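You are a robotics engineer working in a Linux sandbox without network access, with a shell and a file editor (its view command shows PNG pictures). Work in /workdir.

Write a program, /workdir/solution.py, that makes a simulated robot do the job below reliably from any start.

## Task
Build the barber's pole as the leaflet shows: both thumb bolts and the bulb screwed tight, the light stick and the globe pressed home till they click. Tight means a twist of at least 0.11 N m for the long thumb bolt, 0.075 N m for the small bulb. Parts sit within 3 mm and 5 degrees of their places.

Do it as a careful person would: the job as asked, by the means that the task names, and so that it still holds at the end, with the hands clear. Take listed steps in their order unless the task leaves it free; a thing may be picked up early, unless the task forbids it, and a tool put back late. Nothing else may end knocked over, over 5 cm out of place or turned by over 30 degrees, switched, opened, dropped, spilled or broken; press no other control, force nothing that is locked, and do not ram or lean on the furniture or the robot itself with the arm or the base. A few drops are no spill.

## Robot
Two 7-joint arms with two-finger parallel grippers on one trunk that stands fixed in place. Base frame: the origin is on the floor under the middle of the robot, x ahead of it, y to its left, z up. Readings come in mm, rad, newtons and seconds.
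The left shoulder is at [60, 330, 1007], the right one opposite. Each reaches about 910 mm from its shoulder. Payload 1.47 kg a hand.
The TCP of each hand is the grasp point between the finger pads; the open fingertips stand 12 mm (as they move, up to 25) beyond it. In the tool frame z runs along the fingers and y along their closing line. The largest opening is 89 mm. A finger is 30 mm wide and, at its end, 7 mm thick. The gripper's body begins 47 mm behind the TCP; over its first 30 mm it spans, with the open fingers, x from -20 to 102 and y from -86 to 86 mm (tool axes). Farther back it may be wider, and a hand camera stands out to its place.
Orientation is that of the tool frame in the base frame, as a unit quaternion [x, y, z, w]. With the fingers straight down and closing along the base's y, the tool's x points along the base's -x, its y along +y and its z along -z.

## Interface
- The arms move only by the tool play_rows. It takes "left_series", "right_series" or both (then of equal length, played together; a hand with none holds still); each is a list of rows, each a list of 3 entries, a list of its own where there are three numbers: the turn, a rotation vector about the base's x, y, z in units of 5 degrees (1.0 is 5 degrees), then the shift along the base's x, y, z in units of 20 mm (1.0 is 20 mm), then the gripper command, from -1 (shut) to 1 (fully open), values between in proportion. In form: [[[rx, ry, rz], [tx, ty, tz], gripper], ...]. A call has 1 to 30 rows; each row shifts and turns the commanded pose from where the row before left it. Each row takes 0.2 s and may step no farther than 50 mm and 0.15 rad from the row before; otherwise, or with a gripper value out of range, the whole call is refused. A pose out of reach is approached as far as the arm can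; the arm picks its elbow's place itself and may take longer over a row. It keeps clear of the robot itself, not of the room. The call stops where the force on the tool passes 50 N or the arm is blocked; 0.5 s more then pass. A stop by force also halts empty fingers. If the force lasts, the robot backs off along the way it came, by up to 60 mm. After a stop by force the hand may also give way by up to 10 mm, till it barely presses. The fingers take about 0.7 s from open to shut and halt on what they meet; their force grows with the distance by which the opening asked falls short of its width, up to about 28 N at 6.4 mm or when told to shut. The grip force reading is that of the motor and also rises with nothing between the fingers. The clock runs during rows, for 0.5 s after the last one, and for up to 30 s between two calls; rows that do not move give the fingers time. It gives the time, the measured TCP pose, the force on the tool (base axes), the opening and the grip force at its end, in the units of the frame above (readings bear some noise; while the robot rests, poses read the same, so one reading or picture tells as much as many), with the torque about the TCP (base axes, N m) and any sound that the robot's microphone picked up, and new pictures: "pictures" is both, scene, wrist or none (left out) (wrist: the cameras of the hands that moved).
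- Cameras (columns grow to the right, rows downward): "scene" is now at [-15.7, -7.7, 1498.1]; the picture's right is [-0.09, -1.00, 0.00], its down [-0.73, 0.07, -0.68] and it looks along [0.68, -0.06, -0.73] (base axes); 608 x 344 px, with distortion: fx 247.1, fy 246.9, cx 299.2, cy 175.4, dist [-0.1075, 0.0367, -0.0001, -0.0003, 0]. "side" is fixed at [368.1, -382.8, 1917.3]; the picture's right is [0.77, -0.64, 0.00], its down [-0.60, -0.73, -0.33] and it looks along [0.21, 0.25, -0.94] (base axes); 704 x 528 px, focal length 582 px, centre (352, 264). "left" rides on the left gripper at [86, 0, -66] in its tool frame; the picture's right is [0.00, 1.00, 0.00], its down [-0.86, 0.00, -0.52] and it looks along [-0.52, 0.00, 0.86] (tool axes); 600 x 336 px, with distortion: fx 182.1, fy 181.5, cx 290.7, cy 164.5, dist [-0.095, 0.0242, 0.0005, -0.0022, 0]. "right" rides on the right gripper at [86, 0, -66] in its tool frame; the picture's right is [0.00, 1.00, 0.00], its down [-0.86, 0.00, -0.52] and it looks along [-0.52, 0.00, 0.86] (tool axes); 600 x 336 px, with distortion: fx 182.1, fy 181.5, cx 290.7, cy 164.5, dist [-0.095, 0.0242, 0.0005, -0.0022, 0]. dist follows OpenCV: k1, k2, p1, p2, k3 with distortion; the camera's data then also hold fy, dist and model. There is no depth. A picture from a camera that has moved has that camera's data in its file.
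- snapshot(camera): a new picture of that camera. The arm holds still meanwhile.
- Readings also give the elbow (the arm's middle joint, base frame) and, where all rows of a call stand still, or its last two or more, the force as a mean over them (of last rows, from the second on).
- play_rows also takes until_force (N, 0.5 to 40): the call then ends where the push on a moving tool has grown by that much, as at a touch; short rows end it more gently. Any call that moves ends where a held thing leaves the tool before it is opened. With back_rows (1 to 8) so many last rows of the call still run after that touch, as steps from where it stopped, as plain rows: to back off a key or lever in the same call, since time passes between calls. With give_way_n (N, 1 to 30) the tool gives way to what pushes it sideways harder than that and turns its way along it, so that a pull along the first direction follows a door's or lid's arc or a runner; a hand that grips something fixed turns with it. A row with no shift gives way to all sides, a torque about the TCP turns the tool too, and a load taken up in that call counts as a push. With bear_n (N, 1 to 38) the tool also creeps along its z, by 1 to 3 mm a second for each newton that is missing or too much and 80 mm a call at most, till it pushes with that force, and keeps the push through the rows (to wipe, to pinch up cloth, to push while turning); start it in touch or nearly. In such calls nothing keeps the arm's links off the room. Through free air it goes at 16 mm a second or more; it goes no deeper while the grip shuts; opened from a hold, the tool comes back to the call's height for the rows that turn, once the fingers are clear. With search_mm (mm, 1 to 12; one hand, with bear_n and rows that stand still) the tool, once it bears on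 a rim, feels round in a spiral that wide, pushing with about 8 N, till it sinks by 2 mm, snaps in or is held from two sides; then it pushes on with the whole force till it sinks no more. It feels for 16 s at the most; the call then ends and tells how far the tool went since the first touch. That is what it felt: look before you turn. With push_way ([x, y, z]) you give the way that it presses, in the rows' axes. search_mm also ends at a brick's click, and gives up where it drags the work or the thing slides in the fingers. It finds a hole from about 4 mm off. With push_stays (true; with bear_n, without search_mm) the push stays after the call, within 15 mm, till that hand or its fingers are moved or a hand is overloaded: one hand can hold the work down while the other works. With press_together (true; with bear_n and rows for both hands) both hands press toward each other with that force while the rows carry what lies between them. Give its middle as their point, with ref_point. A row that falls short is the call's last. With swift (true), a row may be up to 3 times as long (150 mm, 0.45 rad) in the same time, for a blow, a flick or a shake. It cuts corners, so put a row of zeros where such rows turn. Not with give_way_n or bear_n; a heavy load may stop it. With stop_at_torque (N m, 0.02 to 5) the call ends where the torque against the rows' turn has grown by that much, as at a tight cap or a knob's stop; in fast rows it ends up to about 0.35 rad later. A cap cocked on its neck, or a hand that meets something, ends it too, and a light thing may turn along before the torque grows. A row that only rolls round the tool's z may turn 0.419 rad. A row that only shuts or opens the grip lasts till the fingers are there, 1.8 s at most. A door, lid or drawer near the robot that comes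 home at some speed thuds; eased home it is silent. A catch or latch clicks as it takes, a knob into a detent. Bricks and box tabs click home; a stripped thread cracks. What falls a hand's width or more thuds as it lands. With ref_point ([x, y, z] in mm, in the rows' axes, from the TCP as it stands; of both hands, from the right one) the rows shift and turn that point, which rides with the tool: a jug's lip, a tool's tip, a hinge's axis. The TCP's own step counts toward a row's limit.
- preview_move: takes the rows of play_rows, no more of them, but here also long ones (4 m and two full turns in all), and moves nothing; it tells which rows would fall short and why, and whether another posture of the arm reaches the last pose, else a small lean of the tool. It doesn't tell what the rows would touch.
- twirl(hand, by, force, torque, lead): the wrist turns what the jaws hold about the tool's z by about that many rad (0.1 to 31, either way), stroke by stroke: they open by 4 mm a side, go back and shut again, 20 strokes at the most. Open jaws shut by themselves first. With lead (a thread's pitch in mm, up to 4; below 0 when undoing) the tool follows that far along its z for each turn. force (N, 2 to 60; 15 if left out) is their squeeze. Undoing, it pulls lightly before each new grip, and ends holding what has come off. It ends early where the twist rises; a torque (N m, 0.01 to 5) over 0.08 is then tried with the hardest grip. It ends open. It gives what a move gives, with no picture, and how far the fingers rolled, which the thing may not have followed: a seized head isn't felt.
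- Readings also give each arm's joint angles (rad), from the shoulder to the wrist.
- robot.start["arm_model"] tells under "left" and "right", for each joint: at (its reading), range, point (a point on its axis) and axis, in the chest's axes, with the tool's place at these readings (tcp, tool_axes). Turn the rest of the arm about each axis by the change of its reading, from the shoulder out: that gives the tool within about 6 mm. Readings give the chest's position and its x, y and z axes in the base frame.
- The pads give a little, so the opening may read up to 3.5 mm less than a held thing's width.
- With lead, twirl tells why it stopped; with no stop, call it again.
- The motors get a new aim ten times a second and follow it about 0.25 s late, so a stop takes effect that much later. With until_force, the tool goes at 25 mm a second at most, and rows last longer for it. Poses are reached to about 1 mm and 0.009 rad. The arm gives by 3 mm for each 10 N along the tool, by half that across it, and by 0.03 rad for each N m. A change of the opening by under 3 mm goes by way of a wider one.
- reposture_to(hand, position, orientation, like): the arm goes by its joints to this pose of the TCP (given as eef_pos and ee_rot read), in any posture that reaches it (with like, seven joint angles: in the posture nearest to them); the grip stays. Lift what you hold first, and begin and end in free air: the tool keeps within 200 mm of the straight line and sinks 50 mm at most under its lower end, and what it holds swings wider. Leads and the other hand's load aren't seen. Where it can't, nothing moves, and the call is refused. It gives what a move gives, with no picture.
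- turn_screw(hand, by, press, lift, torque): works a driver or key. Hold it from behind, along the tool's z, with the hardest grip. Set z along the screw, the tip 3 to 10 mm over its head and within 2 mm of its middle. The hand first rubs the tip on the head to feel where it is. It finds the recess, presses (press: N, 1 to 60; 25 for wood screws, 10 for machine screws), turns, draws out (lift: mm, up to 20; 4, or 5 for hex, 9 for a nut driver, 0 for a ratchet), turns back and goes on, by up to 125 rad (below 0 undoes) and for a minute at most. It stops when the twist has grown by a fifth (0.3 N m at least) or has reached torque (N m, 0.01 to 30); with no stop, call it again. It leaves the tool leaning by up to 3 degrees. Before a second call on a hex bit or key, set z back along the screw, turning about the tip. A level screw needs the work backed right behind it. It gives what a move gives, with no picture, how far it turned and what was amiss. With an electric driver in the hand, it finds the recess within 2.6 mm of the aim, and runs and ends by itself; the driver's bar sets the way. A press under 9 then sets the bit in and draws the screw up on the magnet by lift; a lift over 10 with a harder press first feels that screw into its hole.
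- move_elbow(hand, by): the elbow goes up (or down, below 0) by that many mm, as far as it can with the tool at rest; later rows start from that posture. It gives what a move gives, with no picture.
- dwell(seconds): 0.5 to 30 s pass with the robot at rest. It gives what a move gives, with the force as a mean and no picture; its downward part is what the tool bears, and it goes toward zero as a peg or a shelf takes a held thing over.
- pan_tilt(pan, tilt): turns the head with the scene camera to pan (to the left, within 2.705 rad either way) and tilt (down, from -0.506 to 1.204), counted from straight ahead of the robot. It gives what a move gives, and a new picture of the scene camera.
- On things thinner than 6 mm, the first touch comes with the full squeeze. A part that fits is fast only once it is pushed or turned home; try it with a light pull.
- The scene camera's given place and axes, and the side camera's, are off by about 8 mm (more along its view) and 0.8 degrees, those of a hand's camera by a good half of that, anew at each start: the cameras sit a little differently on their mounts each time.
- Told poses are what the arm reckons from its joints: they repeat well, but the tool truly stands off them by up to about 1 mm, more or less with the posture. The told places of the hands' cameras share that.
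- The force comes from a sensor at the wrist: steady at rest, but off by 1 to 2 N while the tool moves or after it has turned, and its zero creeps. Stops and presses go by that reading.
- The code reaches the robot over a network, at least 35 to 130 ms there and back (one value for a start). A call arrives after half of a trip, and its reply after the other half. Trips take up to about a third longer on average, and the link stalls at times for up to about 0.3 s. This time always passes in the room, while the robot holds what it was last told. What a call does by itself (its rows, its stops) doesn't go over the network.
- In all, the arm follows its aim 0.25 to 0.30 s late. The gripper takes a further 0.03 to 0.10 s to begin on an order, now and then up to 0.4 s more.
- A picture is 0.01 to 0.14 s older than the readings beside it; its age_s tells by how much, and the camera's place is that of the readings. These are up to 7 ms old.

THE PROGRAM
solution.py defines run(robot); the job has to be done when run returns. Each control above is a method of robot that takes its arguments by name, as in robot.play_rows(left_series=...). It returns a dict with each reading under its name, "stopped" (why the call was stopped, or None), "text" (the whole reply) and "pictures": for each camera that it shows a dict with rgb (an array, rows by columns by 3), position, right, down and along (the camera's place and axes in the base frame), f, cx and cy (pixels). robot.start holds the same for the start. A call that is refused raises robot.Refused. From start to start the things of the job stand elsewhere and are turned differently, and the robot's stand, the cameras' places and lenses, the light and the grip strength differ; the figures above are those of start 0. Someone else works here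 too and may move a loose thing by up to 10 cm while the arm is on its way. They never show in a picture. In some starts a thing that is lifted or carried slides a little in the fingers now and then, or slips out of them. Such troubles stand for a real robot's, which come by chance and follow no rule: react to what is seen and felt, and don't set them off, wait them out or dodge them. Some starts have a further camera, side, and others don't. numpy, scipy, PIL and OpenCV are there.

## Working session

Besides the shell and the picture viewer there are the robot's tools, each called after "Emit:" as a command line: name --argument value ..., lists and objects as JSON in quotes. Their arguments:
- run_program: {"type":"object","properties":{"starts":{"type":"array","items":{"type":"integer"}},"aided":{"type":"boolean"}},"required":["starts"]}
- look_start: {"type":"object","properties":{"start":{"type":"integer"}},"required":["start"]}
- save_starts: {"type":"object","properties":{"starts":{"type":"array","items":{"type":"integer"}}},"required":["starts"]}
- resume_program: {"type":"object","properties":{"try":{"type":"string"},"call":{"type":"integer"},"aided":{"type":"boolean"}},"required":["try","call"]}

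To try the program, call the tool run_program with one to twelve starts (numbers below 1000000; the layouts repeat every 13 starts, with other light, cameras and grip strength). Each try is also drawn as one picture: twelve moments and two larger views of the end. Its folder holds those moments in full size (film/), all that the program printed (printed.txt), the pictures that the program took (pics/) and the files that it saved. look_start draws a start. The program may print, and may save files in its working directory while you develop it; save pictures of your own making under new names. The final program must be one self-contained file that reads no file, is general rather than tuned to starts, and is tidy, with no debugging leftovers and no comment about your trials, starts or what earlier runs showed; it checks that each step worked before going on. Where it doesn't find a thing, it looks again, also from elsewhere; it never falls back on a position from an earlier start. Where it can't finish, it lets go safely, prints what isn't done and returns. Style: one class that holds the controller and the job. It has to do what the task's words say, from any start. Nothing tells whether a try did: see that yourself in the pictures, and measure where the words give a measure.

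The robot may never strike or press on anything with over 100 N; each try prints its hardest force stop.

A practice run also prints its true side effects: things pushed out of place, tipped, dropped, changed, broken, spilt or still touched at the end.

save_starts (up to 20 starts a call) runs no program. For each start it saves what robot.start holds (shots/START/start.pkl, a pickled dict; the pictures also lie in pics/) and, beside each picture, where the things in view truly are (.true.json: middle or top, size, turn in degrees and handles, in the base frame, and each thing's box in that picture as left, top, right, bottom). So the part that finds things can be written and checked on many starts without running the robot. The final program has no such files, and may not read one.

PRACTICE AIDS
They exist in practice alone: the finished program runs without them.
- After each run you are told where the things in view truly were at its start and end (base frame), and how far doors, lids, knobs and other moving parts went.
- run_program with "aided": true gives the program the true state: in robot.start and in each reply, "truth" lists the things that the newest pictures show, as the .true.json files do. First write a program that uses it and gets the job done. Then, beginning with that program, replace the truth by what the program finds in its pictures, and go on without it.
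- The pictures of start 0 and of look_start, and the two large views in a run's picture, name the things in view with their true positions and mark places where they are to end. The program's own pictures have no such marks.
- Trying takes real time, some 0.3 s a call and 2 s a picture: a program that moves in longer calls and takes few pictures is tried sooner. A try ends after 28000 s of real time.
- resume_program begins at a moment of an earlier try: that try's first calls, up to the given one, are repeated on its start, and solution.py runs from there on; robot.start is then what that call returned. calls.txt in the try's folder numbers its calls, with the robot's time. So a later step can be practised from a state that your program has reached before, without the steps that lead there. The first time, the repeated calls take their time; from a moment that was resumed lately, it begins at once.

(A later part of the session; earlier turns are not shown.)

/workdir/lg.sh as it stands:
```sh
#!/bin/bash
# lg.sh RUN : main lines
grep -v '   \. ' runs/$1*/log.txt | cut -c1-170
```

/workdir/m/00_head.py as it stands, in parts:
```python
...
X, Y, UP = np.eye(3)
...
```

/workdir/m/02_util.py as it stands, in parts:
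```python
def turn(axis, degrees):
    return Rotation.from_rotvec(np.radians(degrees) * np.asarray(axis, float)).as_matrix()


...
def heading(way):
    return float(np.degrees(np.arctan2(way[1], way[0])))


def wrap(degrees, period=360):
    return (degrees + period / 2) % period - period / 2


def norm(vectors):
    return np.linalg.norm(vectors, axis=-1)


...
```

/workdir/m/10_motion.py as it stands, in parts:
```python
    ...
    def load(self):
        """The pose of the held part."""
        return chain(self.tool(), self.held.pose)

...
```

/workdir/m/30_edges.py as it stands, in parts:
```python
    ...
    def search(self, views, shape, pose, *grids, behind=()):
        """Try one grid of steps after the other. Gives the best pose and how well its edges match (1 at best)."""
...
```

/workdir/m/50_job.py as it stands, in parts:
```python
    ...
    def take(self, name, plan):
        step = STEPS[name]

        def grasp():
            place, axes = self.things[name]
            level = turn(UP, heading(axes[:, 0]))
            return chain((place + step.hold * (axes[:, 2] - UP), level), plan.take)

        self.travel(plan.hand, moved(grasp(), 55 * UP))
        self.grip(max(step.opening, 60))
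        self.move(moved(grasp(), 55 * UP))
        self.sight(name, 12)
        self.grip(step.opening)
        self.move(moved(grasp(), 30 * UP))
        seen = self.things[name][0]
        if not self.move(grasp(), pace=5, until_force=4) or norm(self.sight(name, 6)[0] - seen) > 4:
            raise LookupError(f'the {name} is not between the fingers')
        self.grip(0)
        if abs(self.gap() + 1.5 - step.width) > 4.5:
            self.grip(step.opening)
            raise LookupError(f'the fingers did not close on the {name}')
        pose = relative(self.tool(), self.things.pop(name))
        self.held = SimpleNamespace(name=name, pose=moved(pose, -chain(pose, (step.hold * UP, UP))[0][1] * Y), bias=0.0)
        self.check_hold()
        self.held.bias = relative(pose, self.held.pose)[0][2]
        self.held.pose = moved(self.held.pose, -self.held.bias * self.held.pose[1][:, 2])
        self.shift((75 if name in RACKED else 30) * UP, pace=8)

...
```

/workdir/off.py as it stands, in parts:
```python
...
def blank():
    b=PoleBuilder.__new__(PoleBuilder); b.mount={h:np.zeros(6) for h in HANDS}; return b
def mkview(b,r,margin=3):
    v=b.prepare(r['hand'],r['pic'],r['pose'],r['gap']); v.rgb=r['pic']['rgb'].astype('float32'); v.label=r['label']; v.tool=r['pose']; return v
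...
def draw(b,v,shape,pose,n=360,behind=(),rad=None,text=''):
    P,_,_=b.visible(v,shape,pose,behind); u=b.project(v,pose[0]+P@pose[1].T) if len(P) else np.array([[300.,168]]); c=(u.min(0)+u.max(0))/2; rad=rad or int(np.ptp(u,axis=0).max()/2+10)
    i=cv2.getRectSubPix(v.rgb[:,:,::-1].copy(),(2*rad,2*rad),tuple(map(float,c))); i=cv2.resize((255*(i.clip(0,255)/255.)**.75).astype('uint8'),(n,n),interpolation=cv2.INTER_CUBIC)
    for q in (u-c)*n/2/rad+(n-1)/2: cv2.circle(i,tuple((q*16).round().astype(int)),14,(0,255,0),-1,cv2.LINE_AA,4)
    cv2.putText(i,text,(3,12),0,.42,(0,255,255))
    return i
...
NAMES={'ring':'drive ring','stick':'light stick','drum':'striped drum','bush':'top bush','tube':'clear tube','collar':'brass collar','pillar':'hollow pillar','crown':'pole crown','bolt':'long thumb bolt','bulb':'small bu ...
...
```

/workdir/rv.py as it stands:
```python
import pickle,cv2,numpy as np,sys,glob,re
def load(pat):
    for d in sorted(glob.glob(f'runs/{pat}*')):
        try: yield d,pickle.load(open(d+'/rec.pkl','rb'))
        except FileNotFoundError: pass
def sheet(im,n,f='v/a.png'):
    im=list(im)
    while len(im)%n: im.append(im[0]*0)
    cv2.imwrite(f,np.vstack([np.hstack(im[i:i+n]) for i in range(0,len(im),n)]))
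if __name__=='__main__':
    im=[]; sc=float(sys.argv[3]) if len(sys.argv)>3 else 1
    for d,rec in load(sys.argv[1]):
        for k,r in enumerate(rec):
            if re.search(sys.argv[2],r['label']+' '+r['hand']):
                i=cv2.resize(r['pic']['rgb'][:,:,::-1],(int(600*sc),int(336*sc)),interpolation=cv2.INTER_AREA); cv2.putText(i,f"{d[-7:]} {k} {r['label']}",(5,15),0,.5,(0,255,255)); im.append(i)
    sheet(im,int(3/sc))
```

```bash
cd /workdir && bash lg.sh 020 | tail -n +6
```

```text
[69 88] scan rack 0.53 [ 702.9 -278.3  740. ] [0. 0. 1.] yaw 10  10.1s
[69 88] scan collar 0.86 [630.9 331.7 740. ] [0. 0. 1.] yaw 0 T[1.1 0.3 0. ] y184 t0 0.9s
[69 88] scan drum 0.69 [537.9 167.2 740. ] [0. 0. 1.] yaw 0 T[ 0.1 -1.2  0. ] y24 t0 0.8s
[69 88] scan ring 0.82 [ 648.9 -126.3  740. ] [0. 0. 1.] yaw 0 T[ 0.1 -2.7  0. ] y55 t0 0.9s
[69 88] scan bush 0.74 [552.9 321.7 740. ] [0. 0. 1.] yaw 0 T[ 1.1 -0.7  0. ] y60 t0 0.8s
[69 88] scan crown 0.58 [668.9 189.2 740. ] [0. 0. 1.] yaw 57 T[ 1.1 -1.2  0. ] y237 t0 5.3s
[69 88] scan globe 0.73 [859.9 -87.3 740. ] [0. 0. 1.] yaw 0 T[ 2.1 -2.7  0. ] y219 t0 0.8s
[69 88] scan tube 0.72 [804.9 433.7 740. ] [0. 0. 1.] yaw 0 T[2.1 2.3 0. ] y200 t0 0.7s
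[69 88] scan bulb 0.65 [558.9 -30.3 740. ] [0. 0. 1.] yaw 0 T[ 0.1 -3.7  0. ] y82 t0 0.6s
[85 134] mount left 8 [-1.5  2.7  0.  -0.3 -0.3  0.4] [699.8   9.6 739.5] -0.1
[102 167] mount right 8 [ 1.3 -0.5  1.8  0.1  0.1  0.2] [700.6  11.  740.4] -0.2
[102 167] PLAN ring right lean 30 take 20 put 20 1.6s clutter 69
[107 180] sight ring 0.86 [ 649.9 -127.8  740. ] tilt [0. 0.] yaw 0.1 T[-0.9 -1.2  0. ] y55 t0
[111 184] sight ring 0.77 [ 649.4 -127.8  740. ] tilt [0. 0.] yaw 0.1 T[-0.4 -1.2  0. ] y55 t0
[113 185] hold ring 0.73 [ 649.5 -126.7  738.4] tilt [-0.5 -0.1] yaw 0.1 T[-0.5 -1.3  1.6] y54 t0
[118 193] hold ring 0.63 [642.9  -8.4 818.1] tilt [-2.   0.1] yaw 0.4 T[-0.9 -0.6 -0.1] y65 t4
[118 193] pole base 0.81 [700.6  11.  740.4] tilt [0. 0.] yaw -0.2 T[-0.6 -1.  -0.4] y0 t0
[118 193] mouth base 0.00 [700.3  10.9 740.4] tilt [0. 0.] yaw -0.1 T[-0.3 -0.9 -0.4] y0 t0
[131 207] PLAN stick right lean 30 take 0 put 30 1.6s clutter 69
[136 214] sight stick 0.81 [ 685.7 -361.5  749. ] tilt [0. 0.] yaw 10.1 T[ 0.3 -1.5  0. ] y10 t0
[140 218] sight stick 0.53 [ 687.2 -362.6  749. ] tilt [-0.6  0.3] yaw 10.1 T[-1.2 -0.4 -0. ] y10 t0
[142 219] hold stick 0.51 [ 686.4 -362.3  743.3] tilt [-1.2  0.7] yaw 10.1 T[-0.4  0.3  5.7] y10 t1
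[147 228] hold stick 0.57 [649.7 -13.4 821.9] tilt [-0.7 -1.3] yaw 40.1 T[ 4.3 -1.6  4.1] y40 t0
[147 228] pole base 0.81 [700.6  11.5 740.4] tilt [0. 0.] yaw 1.4 T[-0.6 -1.5 -0.4] y0 t0
[147 228] mouth base 0.00 [700.7  10.8 740.4] tilt [0. 0.] yaw 0.1 T[-0.7 -0.8 -0.4] y0 t0
[191 269]   HEARD snap
[193 272] PLAN drum left lean 30 take -20 put -30 1.5s clutter 69
[199 281] sight drum 0.84 [538.4 165.7 740. ] tilt [0. 0.] yaw 0.1 T[-0.4  0.3  0. ] y24 t0
[203 285] sight drum 0.67 [538.2 165.5 740. ] tilt [0. 0.] yaw 0.1 T[-0.2  0.5  0. ] y24 t0
[205 286] hold drum 0.62 [538.  166.  739.4] tilt [-0.   0.3] yaw 0.1 T[-0.   1.   0.6] y24 t0
[210 292] hold drum 0.75 [650.6  40.1 934.3] tilt [-0.6  0.4] yaw -10.6 T[-0.6  0.9 -0.3] y14 t1
[210 292] pole base 0.73 [700.2   9.9 740.4] tilt [0. 0.] yaw 0.1 T[-0.2  0.1 -0.4] y0 t0
[210 292] mouth base 0.00 [701.1   9.5 740.4] tilt [0. 0.] yaw -0.4 T[-1.1  0.5 -0.4] y0 t0
[218 308] PLAN bush left lean 30 take 0 put -30 1.5s clutter 69
[223 316] sight bush 0.90 [553.9 320.2 740. ] tilt [0. 0.] yaw 0.1 T[0.1 0.8 0. ] y60 t0
[227 319] sight bush 0.87 [553.9 320.3 740. ] tilt [0. 0.] yaw 0.1 T[0.1 0.7 0. ] y60 t0
[229 320] hold bush 0.86 [553.7 319.5 739.5] tilt [-0.2  0. ] yaw 0.1 T[0.3 0.5 0.5] y60 t0
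[234 328] hold bush 0.78 [650.4  40.2 932.8] tilt [-0.4  0.1] yaw -30.4 T[ 0.6 -0.2  1.2] y29 t0
[234 328] pole base 0.66 [700.6   9.6 740.4] tilt [0. 0.] yaw -0.4 T[-0.6  0.4 -0.4] y0 t0
[234 328] mouth base 0.00 [700.6   9.6 740.4] tilt [0. 0.] yaw -0.5 T[-0.6  0.4 -0.4] y0 t0
[247 342] PLAN tube left lean 30 take 10 put -30 0.8s clutter 69
[252 348] sight tube 0.59 [809.4 436.8 740. ] tilt [0. 0.] yaw 0.1 T[-2.4 -0.8  0. ] y200 t0
[255 352] sight tube 0.48 [807.2 435.6 740. ] tilt [0. 0.] yaw 0.1 T[-0.2  0.4  0. ] y200 t0
[257 354] hold tube 0.59 [806.6 435.2 736.1] tilt [0.  0.4] yaw 0.1 T[-0.6  0.8  3.9] y200 t0
[262 362] hold tube 0.48 [647.5  39.6 934.5] tilt [-0.7  0.7] yaw -40.3 T[-1.5  1.4 -0.5] y160 t1
[262 362] pole base 0.72 [700.   11.2 740.4] tilt [0. 0.] yaw 1.0 T[-0.  -1.2 -0.4] y0 t0
[262 362] mouth base 0.00 [701.3  10.4 740.4] tilt [0. 0.] yaw -0.5 T[-1.3 -0.4 -0.4] y0 t0
[319 426] hold tube 0.57 [647.6  41.1 933.6] tilt [ 0.  -0.2] yaw -40.5 T[-0.6 -0.1 -0.6] y160 t1
[319 426] pole base 0.75 [700.3  10.6 740.4] tilt [0. 0.] yaw -0.5 T[-0.3 -0.6 -0.4] y0 t0
[319 426] mouth base 0.00 [701.3  10.2 740.4] tilt [0. 0.] yaw -0.5 T[-1.3 -0.2 -0.4] y0 t0
[376 490] hold tube 0.54 [647.   43.3 930.8] tilt [-0.3 -0.3] yaw -40.2 T[ 0.  -0.3  3.2] y161 t1
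[376 490] pole base 0.74 [699.8  10.7 740.4] tilt [0. 0.] yaw -0.5 T[ 0.2 -0.7 -0.4] y0 t0
[376 490] mouth base 0.00 [698.5  11.5 740.4] tilt [0. 0.] yaw -0.6 T[ 1.5 -1.5 -0.4] y0 t0
[384 506] PLAN collar left lean 55 take 0 put -30 1.5s clutter 69
[389 515] sight collar 0.95 [631.4 331.7 740. ] tilt [0. 0.] yaw 0.1 T[0.6 0.3 0. ] y184 t0
[392 518] sight collar 0.94 [631.5 331.5 740. ] tilt [0. 0.] yaw 0.1 T[0.5 0.5 0. ] y184 t0
[394 520] hold collar 0.93 [631.8 330.5 739.7] tilt [0. 0.] yaw 0.1 T[0.2 0.5 0.3] y184 t0
[399 527] hold collar 0.90 [643.6  43.1 949.2] tilt [-0.1  0.1] yaw -30.8 T[ 0.4 -0.1 -0.2] y157 t0
[399 527] pole base 0.55 [700.1  10.1 740.4] tilt [0. 0.] yaw 0.9 T[-0.1 -0.1 -0.4] y0 t0
[399 527] mouth base 0.00 [700.1   9.8 740.4] tilt [0. 0.] yaw 0.1 T[-0.1  0.2 -0.4] y0 t0
[412 545]   MOVED brass collar [700.  10. 815.] [699.  10. 785.] tilt 0 tcp [698.1  11.2 833.4]
[413 547] PLAN pillar 1 right lean 30 take 0 put 10 0.7s clutter 69
[419 556] sight pillar 1 0.62 [ 749.2 -350.3  749. ] tilt [0. 0.] yaw 10.1 T[-0.2 -0.7  0. ] y10 t0
[423 561] sight pillar 1 0.67 [ 750.1 -349.8  749. ] tilt [-0.4 -0.2] yaw 10.1 T[-1.1 -1.2 -0. ] y10 t0
[425 562] hold pillar 1 0.41 [ 749.5 -349.   744.2] tilt [-1.  -0.8] yaw 10.1 T[-0.5 -2.   4.8] y10 t0
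[430 571] hold pillar 1 0.56 [647.1  47.1 812.9] tilt [-0.9 -0.6] yaw 20.3 T[ 0.9 -1.1  8.1] y20 t0
[430 571] pole base 0.66 [701.9  10.9 740.4] tilt [0. 0.] yaw 0.1 T[-1.9 -0.9 -0.4] y0 t0
[430 571] mouth base 0.00 [700.8  10.5 740.4] tilt [0. 0.] yaw 0.1 T[-0.8 -0.5 -0.4] y0 t0
[437 580] PLAN pillar 2 right lean 30 take 40 put 10 1.5s clutter 69
[442 587] sight pillar 2 0.62 [ 739.6 -299.2  749. ] tilt [0. 0.] yaw 10.1 T[-0.6 -0.8  0. ] y10 t0
[446 592] sight pillar 2 0.65 [ 738.6 -300.4  749. ] tilt [0.3 0.5] yaw 10.1 T[ 0.4  0.4 -0. ] y10 t0
[448 593] hold pillar 2 0.62 [ 736.8 -301.2  744.3] tilt [0.3 0.3] yaw 10.1 T[2.2 1.2 4.7] y10 t0
[453 601] hold pillar 2 0.76 [649.2 -42.9 823. ] tilt [-0.1  0.2] yaw -19.8 T[-0.2 -0.1 -2. ] y-20 t0
[453 601] pole base 0.67 [700.5  10.7 740.4] tilt [0. 0.] yaw 0.1 T[-0.5 -0.7 -0.4] y0 t0
[453 601] mouth base 0.00 [700.5  11.  740.4] tilt [0. 0.] yaw 0.2 T[-0.5 -1.  -0.4] y0 t0
[509 654] hold pillar 2 0.81 [646.  -43.3 808.2] tilt [ 0.8 -0.3] yaw -19.7 T[ 2.  -0.7  4.8] y-20 t1
[509 654] pole base 0.67 [700.4  10.7 740.4] tilt [0. 0.] yaw -1.3 T[-0.4 -0.7 -0.4] y0 t0
[509 654] mouth base 0.00 [700.8  11.2 740.4] tilt [0. 0.] yaw -0.2 T[-0.8 -1.2 -0.4] y0 t0
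[528 674] PLAN crown left lean 30 take 7 put -50 1.3s clutter 69
[534 684] sight crown 0.63 [670.5 188.2 740. ] tilt [0. 0.] yaw 57.1 T[-0.5 -0.2  0. ] y237 t0
[537 687] sight crown 0.64 [670.1 188.1 740. ] tilt [0. 0.] yaw 57.1 T[-0.1 -0.1  0. ] y237 t0
[539 688] hold crown 0.68 [669.9 188.1 740. ] tilt [ 0.3 -0.3] yaw 57.0 T[ 0.1 -0.1 -0. ] y237 t0
[544 695] hold crown 0.67 [661.5  56.6 947.5] tilt [-0.6 -0.6] yaw -0.1 T[ 0.5 -0.6  0.5] y180 t0
[544 695] pole base 0.65 [700.4   9.4 740.4] tilt [0. 0.] yaw -0.2 T[-0.4  0.6 -0.4] y0 t0
[544 695] mouth base 0.00 [700.2   9.8 740.4] tilt [0. 0.] yaw -0.2 T[-0.2  0.2 -0.4] y0 t0
[551 704] PLAN bolt 1 right lean 30 take 20 put 40 1.6s clutter 69
[557 712] sight bolt 1 0.42 [ 729.  -248.2  749. ] tilt [0. 0.] yaw 10.1 T[ 1.  -0.8  0. ] y10 t0
[561 716] sight bolt 1 0.36 [ 728.7 -249.4  749. ] tilt [0.2 0.4] yaw 10.1 T[ 1.3  0.4 -0. ] y10 t0
[563 718] hold bolt 1 0.30 [ 725.8 -248.3  741.9] tilt [0.5 0.4] yaw 10.1 T[4.2 0.3 7.1] y10 t1
[568 726] hold bolt 1 0.54 [660.3  16.9 951.3] tilt [-0.8  0.8] yaw 29.8 T[-0.3  2.1  6.7] y30 t1
[568 726] pole base 0.59 [700.7  11.6 740.4] tilt [0. 0.] yaw -0.2 T[-0.7 -1.6 -0.4] y0 t0
[568 726] mouth base 0.00 [700.5  11.7 740.4] tilt [0. 0.] yaw -0.2 T[-0.5 -1.7 -0.4] y0 t0
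[582 747] PLAN bolt 2 right lean 30 take 10 put 30 1.3s clutter 69
[587 753] sight bolt 2 0.49 [ 719.8 -196.   749. ] tilt [0. 0.] yaw 10.1 T[ 1.2 -2.   0. ] y10 t0
[591 757] sight bolt 2 0.54 [ 719.5 -196.1  749. ] tilt [ 0.5 -0.1] yaw 10.1 T[ 1.5 -1.9 -0. ] y10 t0
[593 758] hold bolt 2 0.45 [ 718.2 -196.4  744.2] tilt [0.6 0.4] yaw 10.1 T[ 2.8 -0.6  4.8] y10 t1
[598 765] hold bolt 2 0.69 [655.1 -60.5 946.2] tilt [-0.   0.5] yaw 29.8 T[-0.1 -0.5 -5.2] y29 t1
[598 765] pole base 0.55 [701.4  12.6 740.4] tilt [0. 0.] yaw -0.2 T[-1.4 -2.6 -0.4] y0 t0
[598 765] mouth base 0.00 [701.   11.6 740.4] tilt [0. 0.] yaw -0.1 T[-1.  -1.6 -0.4] y0 t0
[606 780] SCREW bolt 1
[612 789] pole base 0.55 [700.5  10.7 740.4] tilt [0. 0.] yaw -0.1 T[-0.5 -0.7 -0.4] y0 t0
[612 789] head base 0.79 [701.6   9.2 740.4] tilt [0. 0.] yaw -0.4 T[-1.6  0.8 -0.4] y0 t0
[637 848] SCREW bolt 2
[643 857] pole base 0.51 [700.1  12.7 740.4] tilt [0. 0.] yaw -0.4 T[-0.1 -1.7 -0.4] y-1 t0
[643 857] head base 0.80 [702.5  12.9 740.4] tilt [0. 0.] yaw -0.7 T[-2.5 -1.9 -0.4] y-1 t0
[667 915] PLAN bulb right lean 30 take 30 put 30 1.0s clutter 69
[672 922] sight bulb 0.87 [559.4 -31.8 740. ] tilt [0. 0.] yaw 0.1 T[-0.4 -2.2  0. ] y82 t0
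[676 926] sight bulb 0.69 [560.4 -32.4 740. ] tilt [0. 0.] yaw 0.1 T[-1.4 -1.6  0. ] y82 t0
[678 927] hold bulb 0.48 [560.9 -31.  742.8] tilt [-0.4  0.1] yaw 0.1 T[-1.9 -2.  -2.8] y81 t0
[683 933] hold bulb 0.48 [653.5 -12.4 982.6] tilt [-1.2  0. ] yaw -0.5 T[-1.5 -1.6 -2.6] y81 t1
[683 933] pole base 0.61 [701.   11.9 740.4] tilt [0. 0.] yaw -0.7 T[ 0.  -0.9 -0.4] y0 t0
[683 933] mouth base 0.00 [701.   11.9 740.4] tilt [0. 0.] yaw -0.2 T[-0.  -0.9 -0.4] y0 t0
[690 941] SCREW bulb
[696 949] pole base 0.57 [701.1  10.3 740.4] tilt [0. 0.] yaw 1.3 T[-0.1  0.7 -0.4] y0 t0
[696 949] head base 0.83 [700.5  12.  740.4] tilt [0. 0.] yaw 0.2 T[ 0.5 -1.  -0.4] y0 t0
[714 985] PLAN globe right lean 45 take 20 put 30 1.5s clutter 69
[720 996] sight globe 0.90 [861.4 -87.8 740. ] tilt [0. 0.] yaw 0.1 T[ 0.6 -2.2  0. ] y219 t0
[723 1000] sight globe 0.78 [862.2 -88.4 740. ] tilt [0. 0.] yaw 0.1 T[-0.2 -1.6  0. ] y219 t0
[725 1002] hold globe 0.73 [862.8 -86.4 735.5] tilt [ 0.1 -0.1] yaw 0.1 T[-0.8 -2.6  4.5] y219 t0
[730 1009] hold globe 0.73 [ 647.6  -17.9 1012.9] tilt [-0.4 -0.1] yaw 10.3 T[-0.6 -1.1 -0.9] y229 t0
[730 1009] pole base 0.66 [702.5  12.  740.4] tilt [0. 0.] yaw -1.3 T[-1.5 -1.  -0.4] y-1 t0
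[730 1009] mouth base 0.00 [701.2  11.9 740.4] tilt [0. 0.] yaw -1.1 T[-0.2 -0.9 -0.4] y-1 t0
[735 1016]   HEARD snap
[784 1063]   HEARD pop
[786 1064] hold globe 0.82 [ 645.7  -19.  1005.6] tilt [ 0.1 -0.1] yaw 10.4 T[-0.7 -1.  -1.6] y228 t2
[786 1064] pole base 0.65 [702.1  12.4 740.4] tilt [0. 0.] yaw -1.1 T[-1.1 -1.4 -0.4] y-1 t0
[786 1064] mouth base 0.00 [700.8  12.7 740.4] tilt [0. 0.] yaw -1.3 T[ 0.2 -1.7 -0.4] y-1 t0
[791 1072]   HEARD snap
[840 1118]   HEARD pop
[842 1119] hold globe 0.82 [ 645.5  -19.4 1005.3] tilt [0.2 0.1] yaw 10.6 T[-0.5 -1.6 -2.3] y227 t2
[842 1119] pole base 0.67 [701.8  12.7 740.4] tilt [0. 0.] yaw -1.3 T[-0.8 -1.7 -0.4] y-1 t0
[842 1119] mouth base 0.00 [701.   12.9 740.4] tilt [0. 0.] yaw -1.3 T[ 0.  -1.9 -0.4] y-1 t0
[847 1126]   HEARD snap
[859 1137]   HEARD pop
[862 1140]   HEARD snap
[896 1173]   HEARD pop
Traceback (most recent call last):
  File "solution.py", line 1108, in run
    try: b.build(); print('done',{k:v for k,v in b.pecks.items() if v>3})
         ~~~~~~~^^
  File "solution.py", line 1040, in build
    self.fit(name)
    ~~~~~~~~^^^^^^
  File "solution.py", line 965, in fit
    raise RuntimeError(f'the {name} does not go into its place')
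RuntimeError: the globe does not go into its place
```

```bash
cd /workdir && cat > nv.py <<'E'
from off import *
# nv.py RUN regex [size]
im=[]; n=int(sys.argv[3]) if len(sys.argv)>3 else 300
for d,rec in load(sys.argv[1]):
    for r in rec:
        for tag,name,score,pose,shape,behind in r['notes']:
            t=f"{d.split('start')[1]}:{r['label']} {tag} {score:.2f}"
            if re.search(sys.argv[2],t):
                b=blank(); b.mount[r['hand']]=r['mount']; im.append(draw(b,mkview(b,r),shape,pose,n,behind,text=t))
sheet(im[:(1800//n)*(1500//n)],1800//n)
E
python nv.py 020 '(ring|stick|tube|pillar .|bolt .|bulb|globe) hold'
```

```text
(no output)
```

View /workdir/v/a.png

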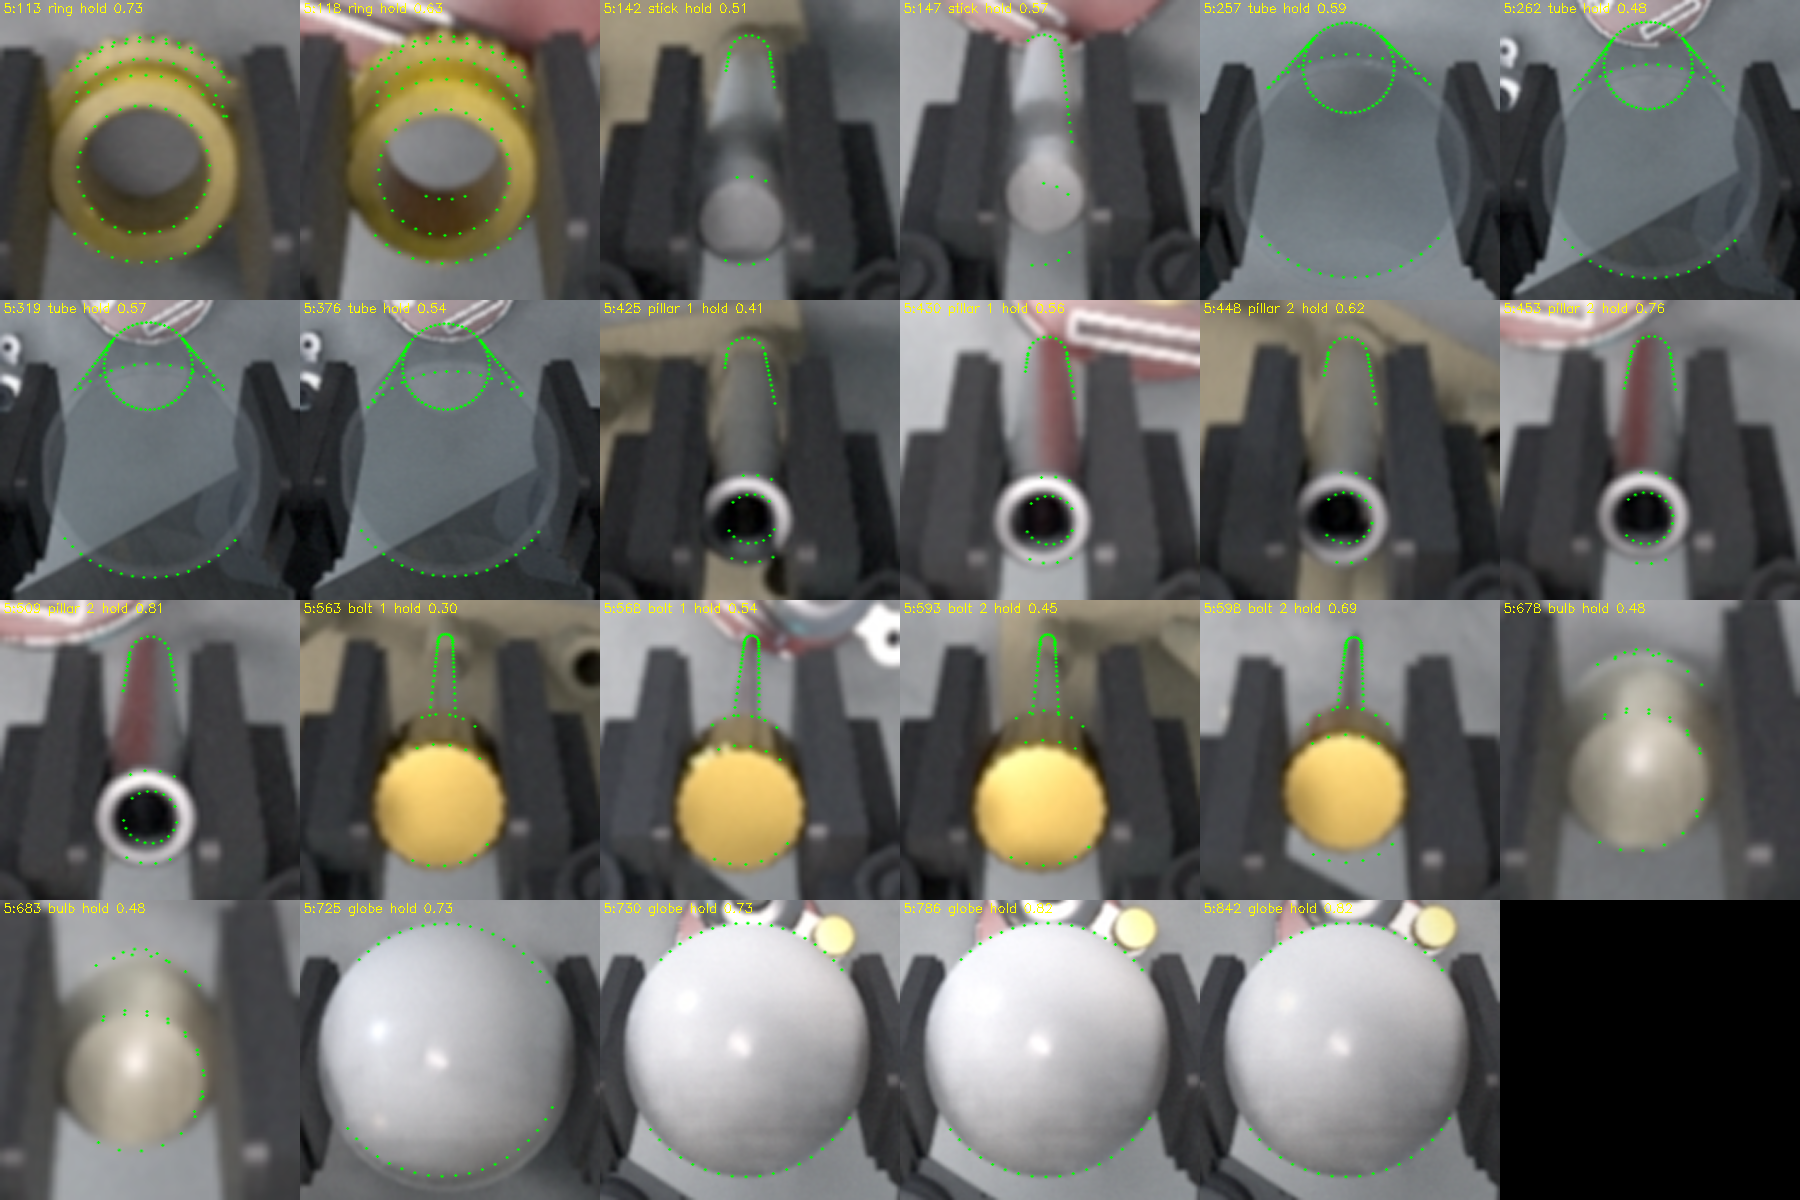

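```bash
cd /workdir && python - <<'E'
from off import *
rec=next(load('020'))[1]; prev={}
for r in rec:
    for tag,name,score,pose,shape,behind in r['notes']:
        if tag=='hold':
            t=min([t for t in r['truth'] if t['name']==NAMES[name.split()[0]]],key=lambda t:norm(t['centre'][:2]-pose[0][:2]))
            A=turn(UP,heading(r['pose'][1][:,2])); d=np.r_[(t['centre']-r['pose'][0])@A,wrap(t['yaw']-heading(A[:,0])),t['tilt']]
            if name in prev: print(name,d-prev[name],d[1].round(1))
            prev[name]=d
E
grep '   \. ' runs/020_start5/log.txt | awk -F'[][ ]' '($2>118&&$2<131)||($2>262&&$2<276)||($2>612&&$2<638)||($2>696&&$2<715)' | sed 's/j3 [-0-9.]*//; s/until_force/uf/; s/  */ /g' | cut -c1-170
```

```text
ring [-2.93  0.44  0.   11.38  4.  ] 0.4
stick [ 0.09  0.98 -0.3  -1.15 -1.  ] 0.3
drum [0.49 0.2  0.6  0.72 1.  ] 0.3
bush [ 0.36 -0.15  0.1  -0.34  0.  ] 0.2
tube [-1.   -0.22 -4.5   0.53  1.  ] -0.1
tube [-0.94  0.02  0.8  -0.58  0.  ] -0.1
tube [-1.24  0.56 -1.    0.65  0.  ] 0.4
collar [-1.84 -0.65  0.8   3.87  0.  ] -0.2
pillar 1 [-0.03 -0.02 -0.8  -0.64  0.  ] 0.1
pillar 2 [-0.17  0.35 -0.1  -0.27  0.  ] 0.1
pillar 2 [-1.63 -0.02  0.1  -0.24  1.  ] 0.1
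crown [ 0.91  0.05 -0.4   0.37  0.  ] -0.1
bolt 1 [ 0.29  0.16 -1.3   0.56  0.  ] -0.4
bolt 2 [  0.7    0.41 -17.3   -1.03   0.  ] -0.7
bulb [ 0.48 -0.11 -0.8   0.9   1.  ] 0.4
globe [ 0.34  0.13  0.7  -0.13  0.  ] -0.2
globe [ 0.09  0.74 -0.8  -1.27  2.  ] 0.6
globe [-0.22 -0.58  0.3  -1.2   0.  ] 0.0
[119 194] . r play [700.8 10.2 852.5] F [-0.2 -0.2 -0.4] Tz 0.01 gap 31.5 28.1 foot [-0.5 0.4 77.1] T[-0.1 -1.4 -1.5] y65 t3 
[120 195] . r play [700.9 10.3 847.3] F [-0.2 0.2 -0.1] Tz -0.02 gap 31.5 27.9 foot [-0.4 0.4 71.9] T[-0.2 -0.4 -1.3] y65 t3 
[121 196] . r play [701.2 9.3 843.3] F [-0.1 -0.1 0. ] Tz 0.01 gap 31.5 28.2 foot [-0. -0.6 67.9] T[ 0.4 -0.4 -1.3] y65 t3 
[122 197] . r play [700.8 10. 837.6] F [ 0. 0. -0.1] Tz 0.01 gap 31.5 27.7 foot [-0.4 0.1 62.2] T[ 0.8 -1.1 -1.6] y65 t3 
[123 198] . r play {'uf': 3} [700.8 9.9 831. ] F [ 0. 0. -0.2] Tz 0.0 gap 31.5 28.2 foot [-0.5 0. 55.6] T[-0.1 -1. -1. ] y65 t2 STOP stopped in row
[124 199] . r play [700.8 9.8 834.5] F [0. 0. 0.] Tz -0.01 gap 31.5 27.5 foot [-0.4 -0.1 59.1] T[-0.2 -0.9 -1.5] y65 t2 
[125 200] . r play [702. 9.8 834.1] F [ 0. 0.2 -0.3] Tz -0.03 gap 31.5 27.7 foot [ 0.8 -0.1 58.7] T[-0.4 -0.9 -1.1] y65 t2 
[126 201] . r play {'uf': 3} [701.7 10.7 832.7] F [-0.5 -0.4 0.3] Tz 0.01 gap 31.5 28.3 foot [ 0.4 0.8 57.3] T[ 0. -0.8 -0.7] y65 t2 STOP stopped in row
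[127 202] . r play [701.5 10.9 835.2] F [ 0.1 -0.1 -0.1] Tz 0.01 gap 31.5 28.4 foot [ 0.3 1. 59.8] T[ 0.1 -1. -1.2] y65 t2 
[128 202] . r play [699.9 8.5 835.2] F [-0.1 -0.1 -0.3] Tz 0.01 gap 31.5 28.1 foot [-1.3 -1.4 59.8] T[-0.3 -0.6 -1.2] y65 t2 
[129 204] . r play {'uf': 3} [700.1 9.3 818.7] F [ 0.3 -0.1 0.4] Tz 0.03 gap 31.5 27.8 foot [-1.2 -0.6 43.3] T[ 0.6 -1.4 -0.7] y65 t2 STOP stopped in row
[130 205] . r play [700.1 9.3 818.7] F [ 0.2 -0.4 0.1] Tz 0.05 gap 36.8 0.1 
[263 364] . l play [ 700.4 11.2 1077.7] F [ 0.2 -0.3 -0.3] Tz 0.01 gap 49.2 27.6 foot [ 1. 0.8 197.3] T[-0.3 0.1 -4.6] y160 t1 
[264 364] . l play [ 700.4 11.2 1069.7] F [ 0. -0.6 -0.3] Tz 0.03 gap 49.2 27.6 foot [ 0.9 0.8 189.3] T[-0.2 0.1 -4.6] y160 t1 
[265 365] . l play [ 700.4 10.7 1065.7] F [ 0.3 -0.2 -0.6] Tz 0.0 gap 49.2 27.7 foot [ 0.9 0.3 185.3] T[-0.2 -0.4 -4.6] y160 t1 
[266 366] . l play [ 700.7 10.7 1060.2] F [ 0.1 -0.4 -0.5] Tz 0.02 gap 49.2 28.0 foot [ 1.2 0.3 179.8] T[-0.5 -0.4 -4.1] y160 t1 
[267 372] . l play {'uf': 3} [700.5 10.8 951.1] F [ 0. 0. -0.6] Tz 0.01 gap 49.2 27.6 foot [ 1. 0.4 70.7] T[-0.3 -0.5 -4. ] y160 t1 
[268 375] . l play {'uf': 3} [700.2 9.2 920.1] F [-0.3 -0.5 0.2] Tz -0.01 gap 49.2 27.6 foot [ 0.6 -1.8 39.7] T[ 0.1 0.7 -4. ] y160 t1 STOP stopped in row
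[269 376] . l play [700.3 9.9 921.6] F [ 0.1 -1.3 -1.3] Tz -0.03 gap 49.2 27.2 foot [ 0.7 -1.3 41.2] T[-1. 0.2 -4.5] y160 t1 
[270 376] . l play [700.9 9.4 922.7] F [-1. -1.2 -1. ] Tz 0.01 gap 49.2 27.8 foot [ 0.7 -1.7 42.3] T[-0. 0.6 -4.6] y160 t1 
[271 378] . l play {'uf': 3} [700.7 9. 920.1] F [-0.5 -0.4 0.1] Tz 0.02 gap 49.2 27.9 foot [ 0.9 -1.4 39.7] T[-0.3 -0.7 -4. ] y160 t1 STOP stopped in row
[272 378] . l play [701.2 8.6 922.3] F [-0.6 -0.4 -0.5] Tz -0.03 gap 49.2 27.3 foot [ 1.5 -1.8 41.9] T[-0.8 -0.4 -4.2] y160 t1 
[273 379] . l play [699.1 10. 923. ] F [ 0.7 -1.6 -0.7] Tz 0.0 gap 49.2 27.9 foot [ 0.3 -1.5 42.6] T[-0.6 0.3 -4. ] y160 t0 
[274 380] . l play {'uf': 3} [699.5 9.6 920.2] F [ 0.7 -1.1 0.5] Tz -0.01 gap 49.2 27.2 foot [ 0.5 -1.5 39.8] T[-0.8 0.4 -4.2] y160 t1 STOP stopped in row
[275 381] . l play [698.7 9.8 921.8] F [ 0.6 -1.8 -1.7] Tz -0.01 gap 49.2 27.8 foot [-0.4 -1.6 41.4] T[ 0.1 0.5 -3.7] y160 t0 
[613 790] . l play [ 692.2 60.7 1022.7] F [-0.1 0.7 -0.5] Tz -0.04 gap 30.0 0.2 
[614 792] . l play [700.8 54.5 988.2] F [ 0.9 0.9 -2.7] Tz -0.04 gap 30.0 0.2 
[615 793] . l play [700.4 53.6 970.3] F [ 0.2 0.5 -2.7] Tz -0.02 gap 30.0 0.1 
[616 794] . l play {'give_way_n': 1} [700.3 54.7 970. ] F [ 0.1 1. -0.2] Tz 0.01 gap 19.2 5.3 
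[617 796] . l play [700.2 54.8 970.4] F [ 0.7 -1. 1.1] Tz 0.0 gap 28.0 0.0 
[618 798] . l play {'give_way_n': 1} [698.9 55.5 970.2] F [ 0.8 -0.5 -0.1] Tz 0.02 gap 19.5 6.6 
[619 799] . l play [699. 54.5 970.8] F [ 0.8 -1.8 3.1] Tz 0.0 gap 28.5 0.2 
[620 803] . l play [699.4 55.6 969.7] F [ 1.7 -2.5 6.5] Tz 0.0 gap 20.0 7.5 
[621 806] . l play [698.5 54.4 970. ] F [ 0.5 -1.9 2.5] Tz -0.01 gap 28.5 0.1 
[622 810] . l play [699.5 55.4 969.7] F [ 1.9 -4.2 6.4] Tz -0.01 gap 19.5 7.7 
[623 814] . l play [698.8 54.2 972.2] F [ 1.1 -2.2 3. ] Tz -0.02 gap 28.0 0.1 
[624 817] . l play [699.5 55.5 970.6] F [ 1.5 -2.2 6. ] Tz -0.01 gap 19.5 5.9 
[625 822] . l play [698.8 54.9 970.2] F [ 0.7 -1.8 2.5] Tz 0.0 gap 28.0 0.0 
[626 825] . l play [699.6 55.8 969.5] F [ 3.8 -2.8 6.4] Tz 0.02 gap 19.5 5.5 
[627 828] . l play [699.6 55.1 969.9] F [ 0.2 -1.8 2.3] Tz 0.0 gap 28.0 0.0 
[628 832] . l play [699.6 55.8 969.7] F [ 0.9 -1.4 6.3] Tz 0.0 gap 19.5 4.9 
[629 835] . l play [699. 54.1 970.9] F [ 0.2 -2.2 3.2] Tz 0.0 gap 28.0 0.1 
[630 839] . l play [698.6 55.9 970.6] F [-0.1 -2.3 6.9] Tz 0.01 gap 19.5 6.5 
[631 841] . l play [698.7 55.1 970.2] F [ 0. 1.4 -1.7] Tz 0.02 gap 28.5 0.2 
[632 842] . l play [698.9 56.6 970.4] F [-1.5 4.3 -1.7] Tz 0.01 gap 19.2 27.8 
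[633 843] . l play [699.1 56.6 970.4] F [-2.2 5. -1.4] Tz 0.18 gap 19.2 27.9 
[634 844] . l play [699.2 56.5 970.4] F [-1.8 4.5 -1.1] Tz 0.19 gap 19.2 28.0 
[635 845] . l play [699. 54.8 970.4] F [-0.5 1.6 -1.7] Tz 0.0 gap 27.5 0.1 
[636 846] . l play [697.6 55.6 983. ] F [-0.5 1.7 -1.7] Tz 0.0 gap 27.5 0.1 
[637 848] . l play [ 691.7 59.7 1022.2] F [-1. 1.5 0.4] Tz -0.06 gap 27.5 0.1 
[697 950] . l play [ 692.3 16.7 1047.1] F [-1.1 1.4 0.8] Tz -0.04 gap 31.5 0.1 
[698 952] . l play [ 697.9 13.5 1013.7] F [-0.5 1.6 -0.6] Tz -0.02 gap 31.5 0.1 
[699 953] . l play [697.5 14.2 994.9] F [-0.4 1.3 -0.7] Tz -0.01 gap 31.5 0.0 
[700 955] . l play {'give_way_n': 1} [697.3 13. 995. ] F [-0.7 -0.7 0.3] Tz -0.02 gap 21.2 4.2 
[701 957] . l play [697.7 14. 994.2] F [ 0.4 -1.2 0.7] Tz 0.01 gap 30.0 0.0 
[702 958] . l play {'give_way_n': 1} [698.4 13.2 994.8] F [ 1.2 -0.4 0. ] Tz 0.01 gap 23.2 9.3 
[703 960] . l play [698.7 13.4 995.4] F [ 0.7 -2. 2.7] Tz 0.03 gap 30.5 0.0 
[704 963] . l play [698.4 12.8 994.7] F [ 2.3 -7.2 7.1] Tz 0.06 gap 22.5 9.7 
[705 967] . l play [698.3 13.6 993.9] F [ 0.8 -1.9 2.1] Tz 0.02 gap 29.5 0.1 
[706 970] . l play [698. 13.1 994.7] F [ 2.1 -5.7 7.3] Tz 0.04 gap 22.5 8.7 
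[707 974] . l play [698. 12.5 995.1] F [ 0.5 -1.9 2.2] Tz 0.04 gap 29.5 0.1 
[708 977] . l play [699. 13.5 995.6] F [ 3.2 -4.6 8.4] Tz 0.1 gap 22.8 8.7 
[709 979] . l play [698.8 13. 994.8] F [-0.2 1.7 -1.3] Tz -0.03 gap 29.5 0.0 
[710 980] . l play [698.8 12.9 994.8] F [-0.2 0.2 -1. ] Tz 0.01 gap 22.5 28.4 
[711 981] . l play [699. 12.9 994.9] F [ 0.7 -0.3 -0.7] Tz 0.28 gap 22.5 28.1 
[712 982] . l play [699. 13.3 994.5] F [-0.5 1.1 -1.4] Tz -0.01 gap 29.5 0.0 
[713 984] . l play [ 698.6 13.2 1015.2] F [-0.3 1.4 -1.2] Tz -0.02 gap 29.5 0.2 
[714 985] . l play [ 692.3 16.8 1046.5] F [-1.2 0.7 0.4] Tz 0.01 gap 29.5 0.0 
```

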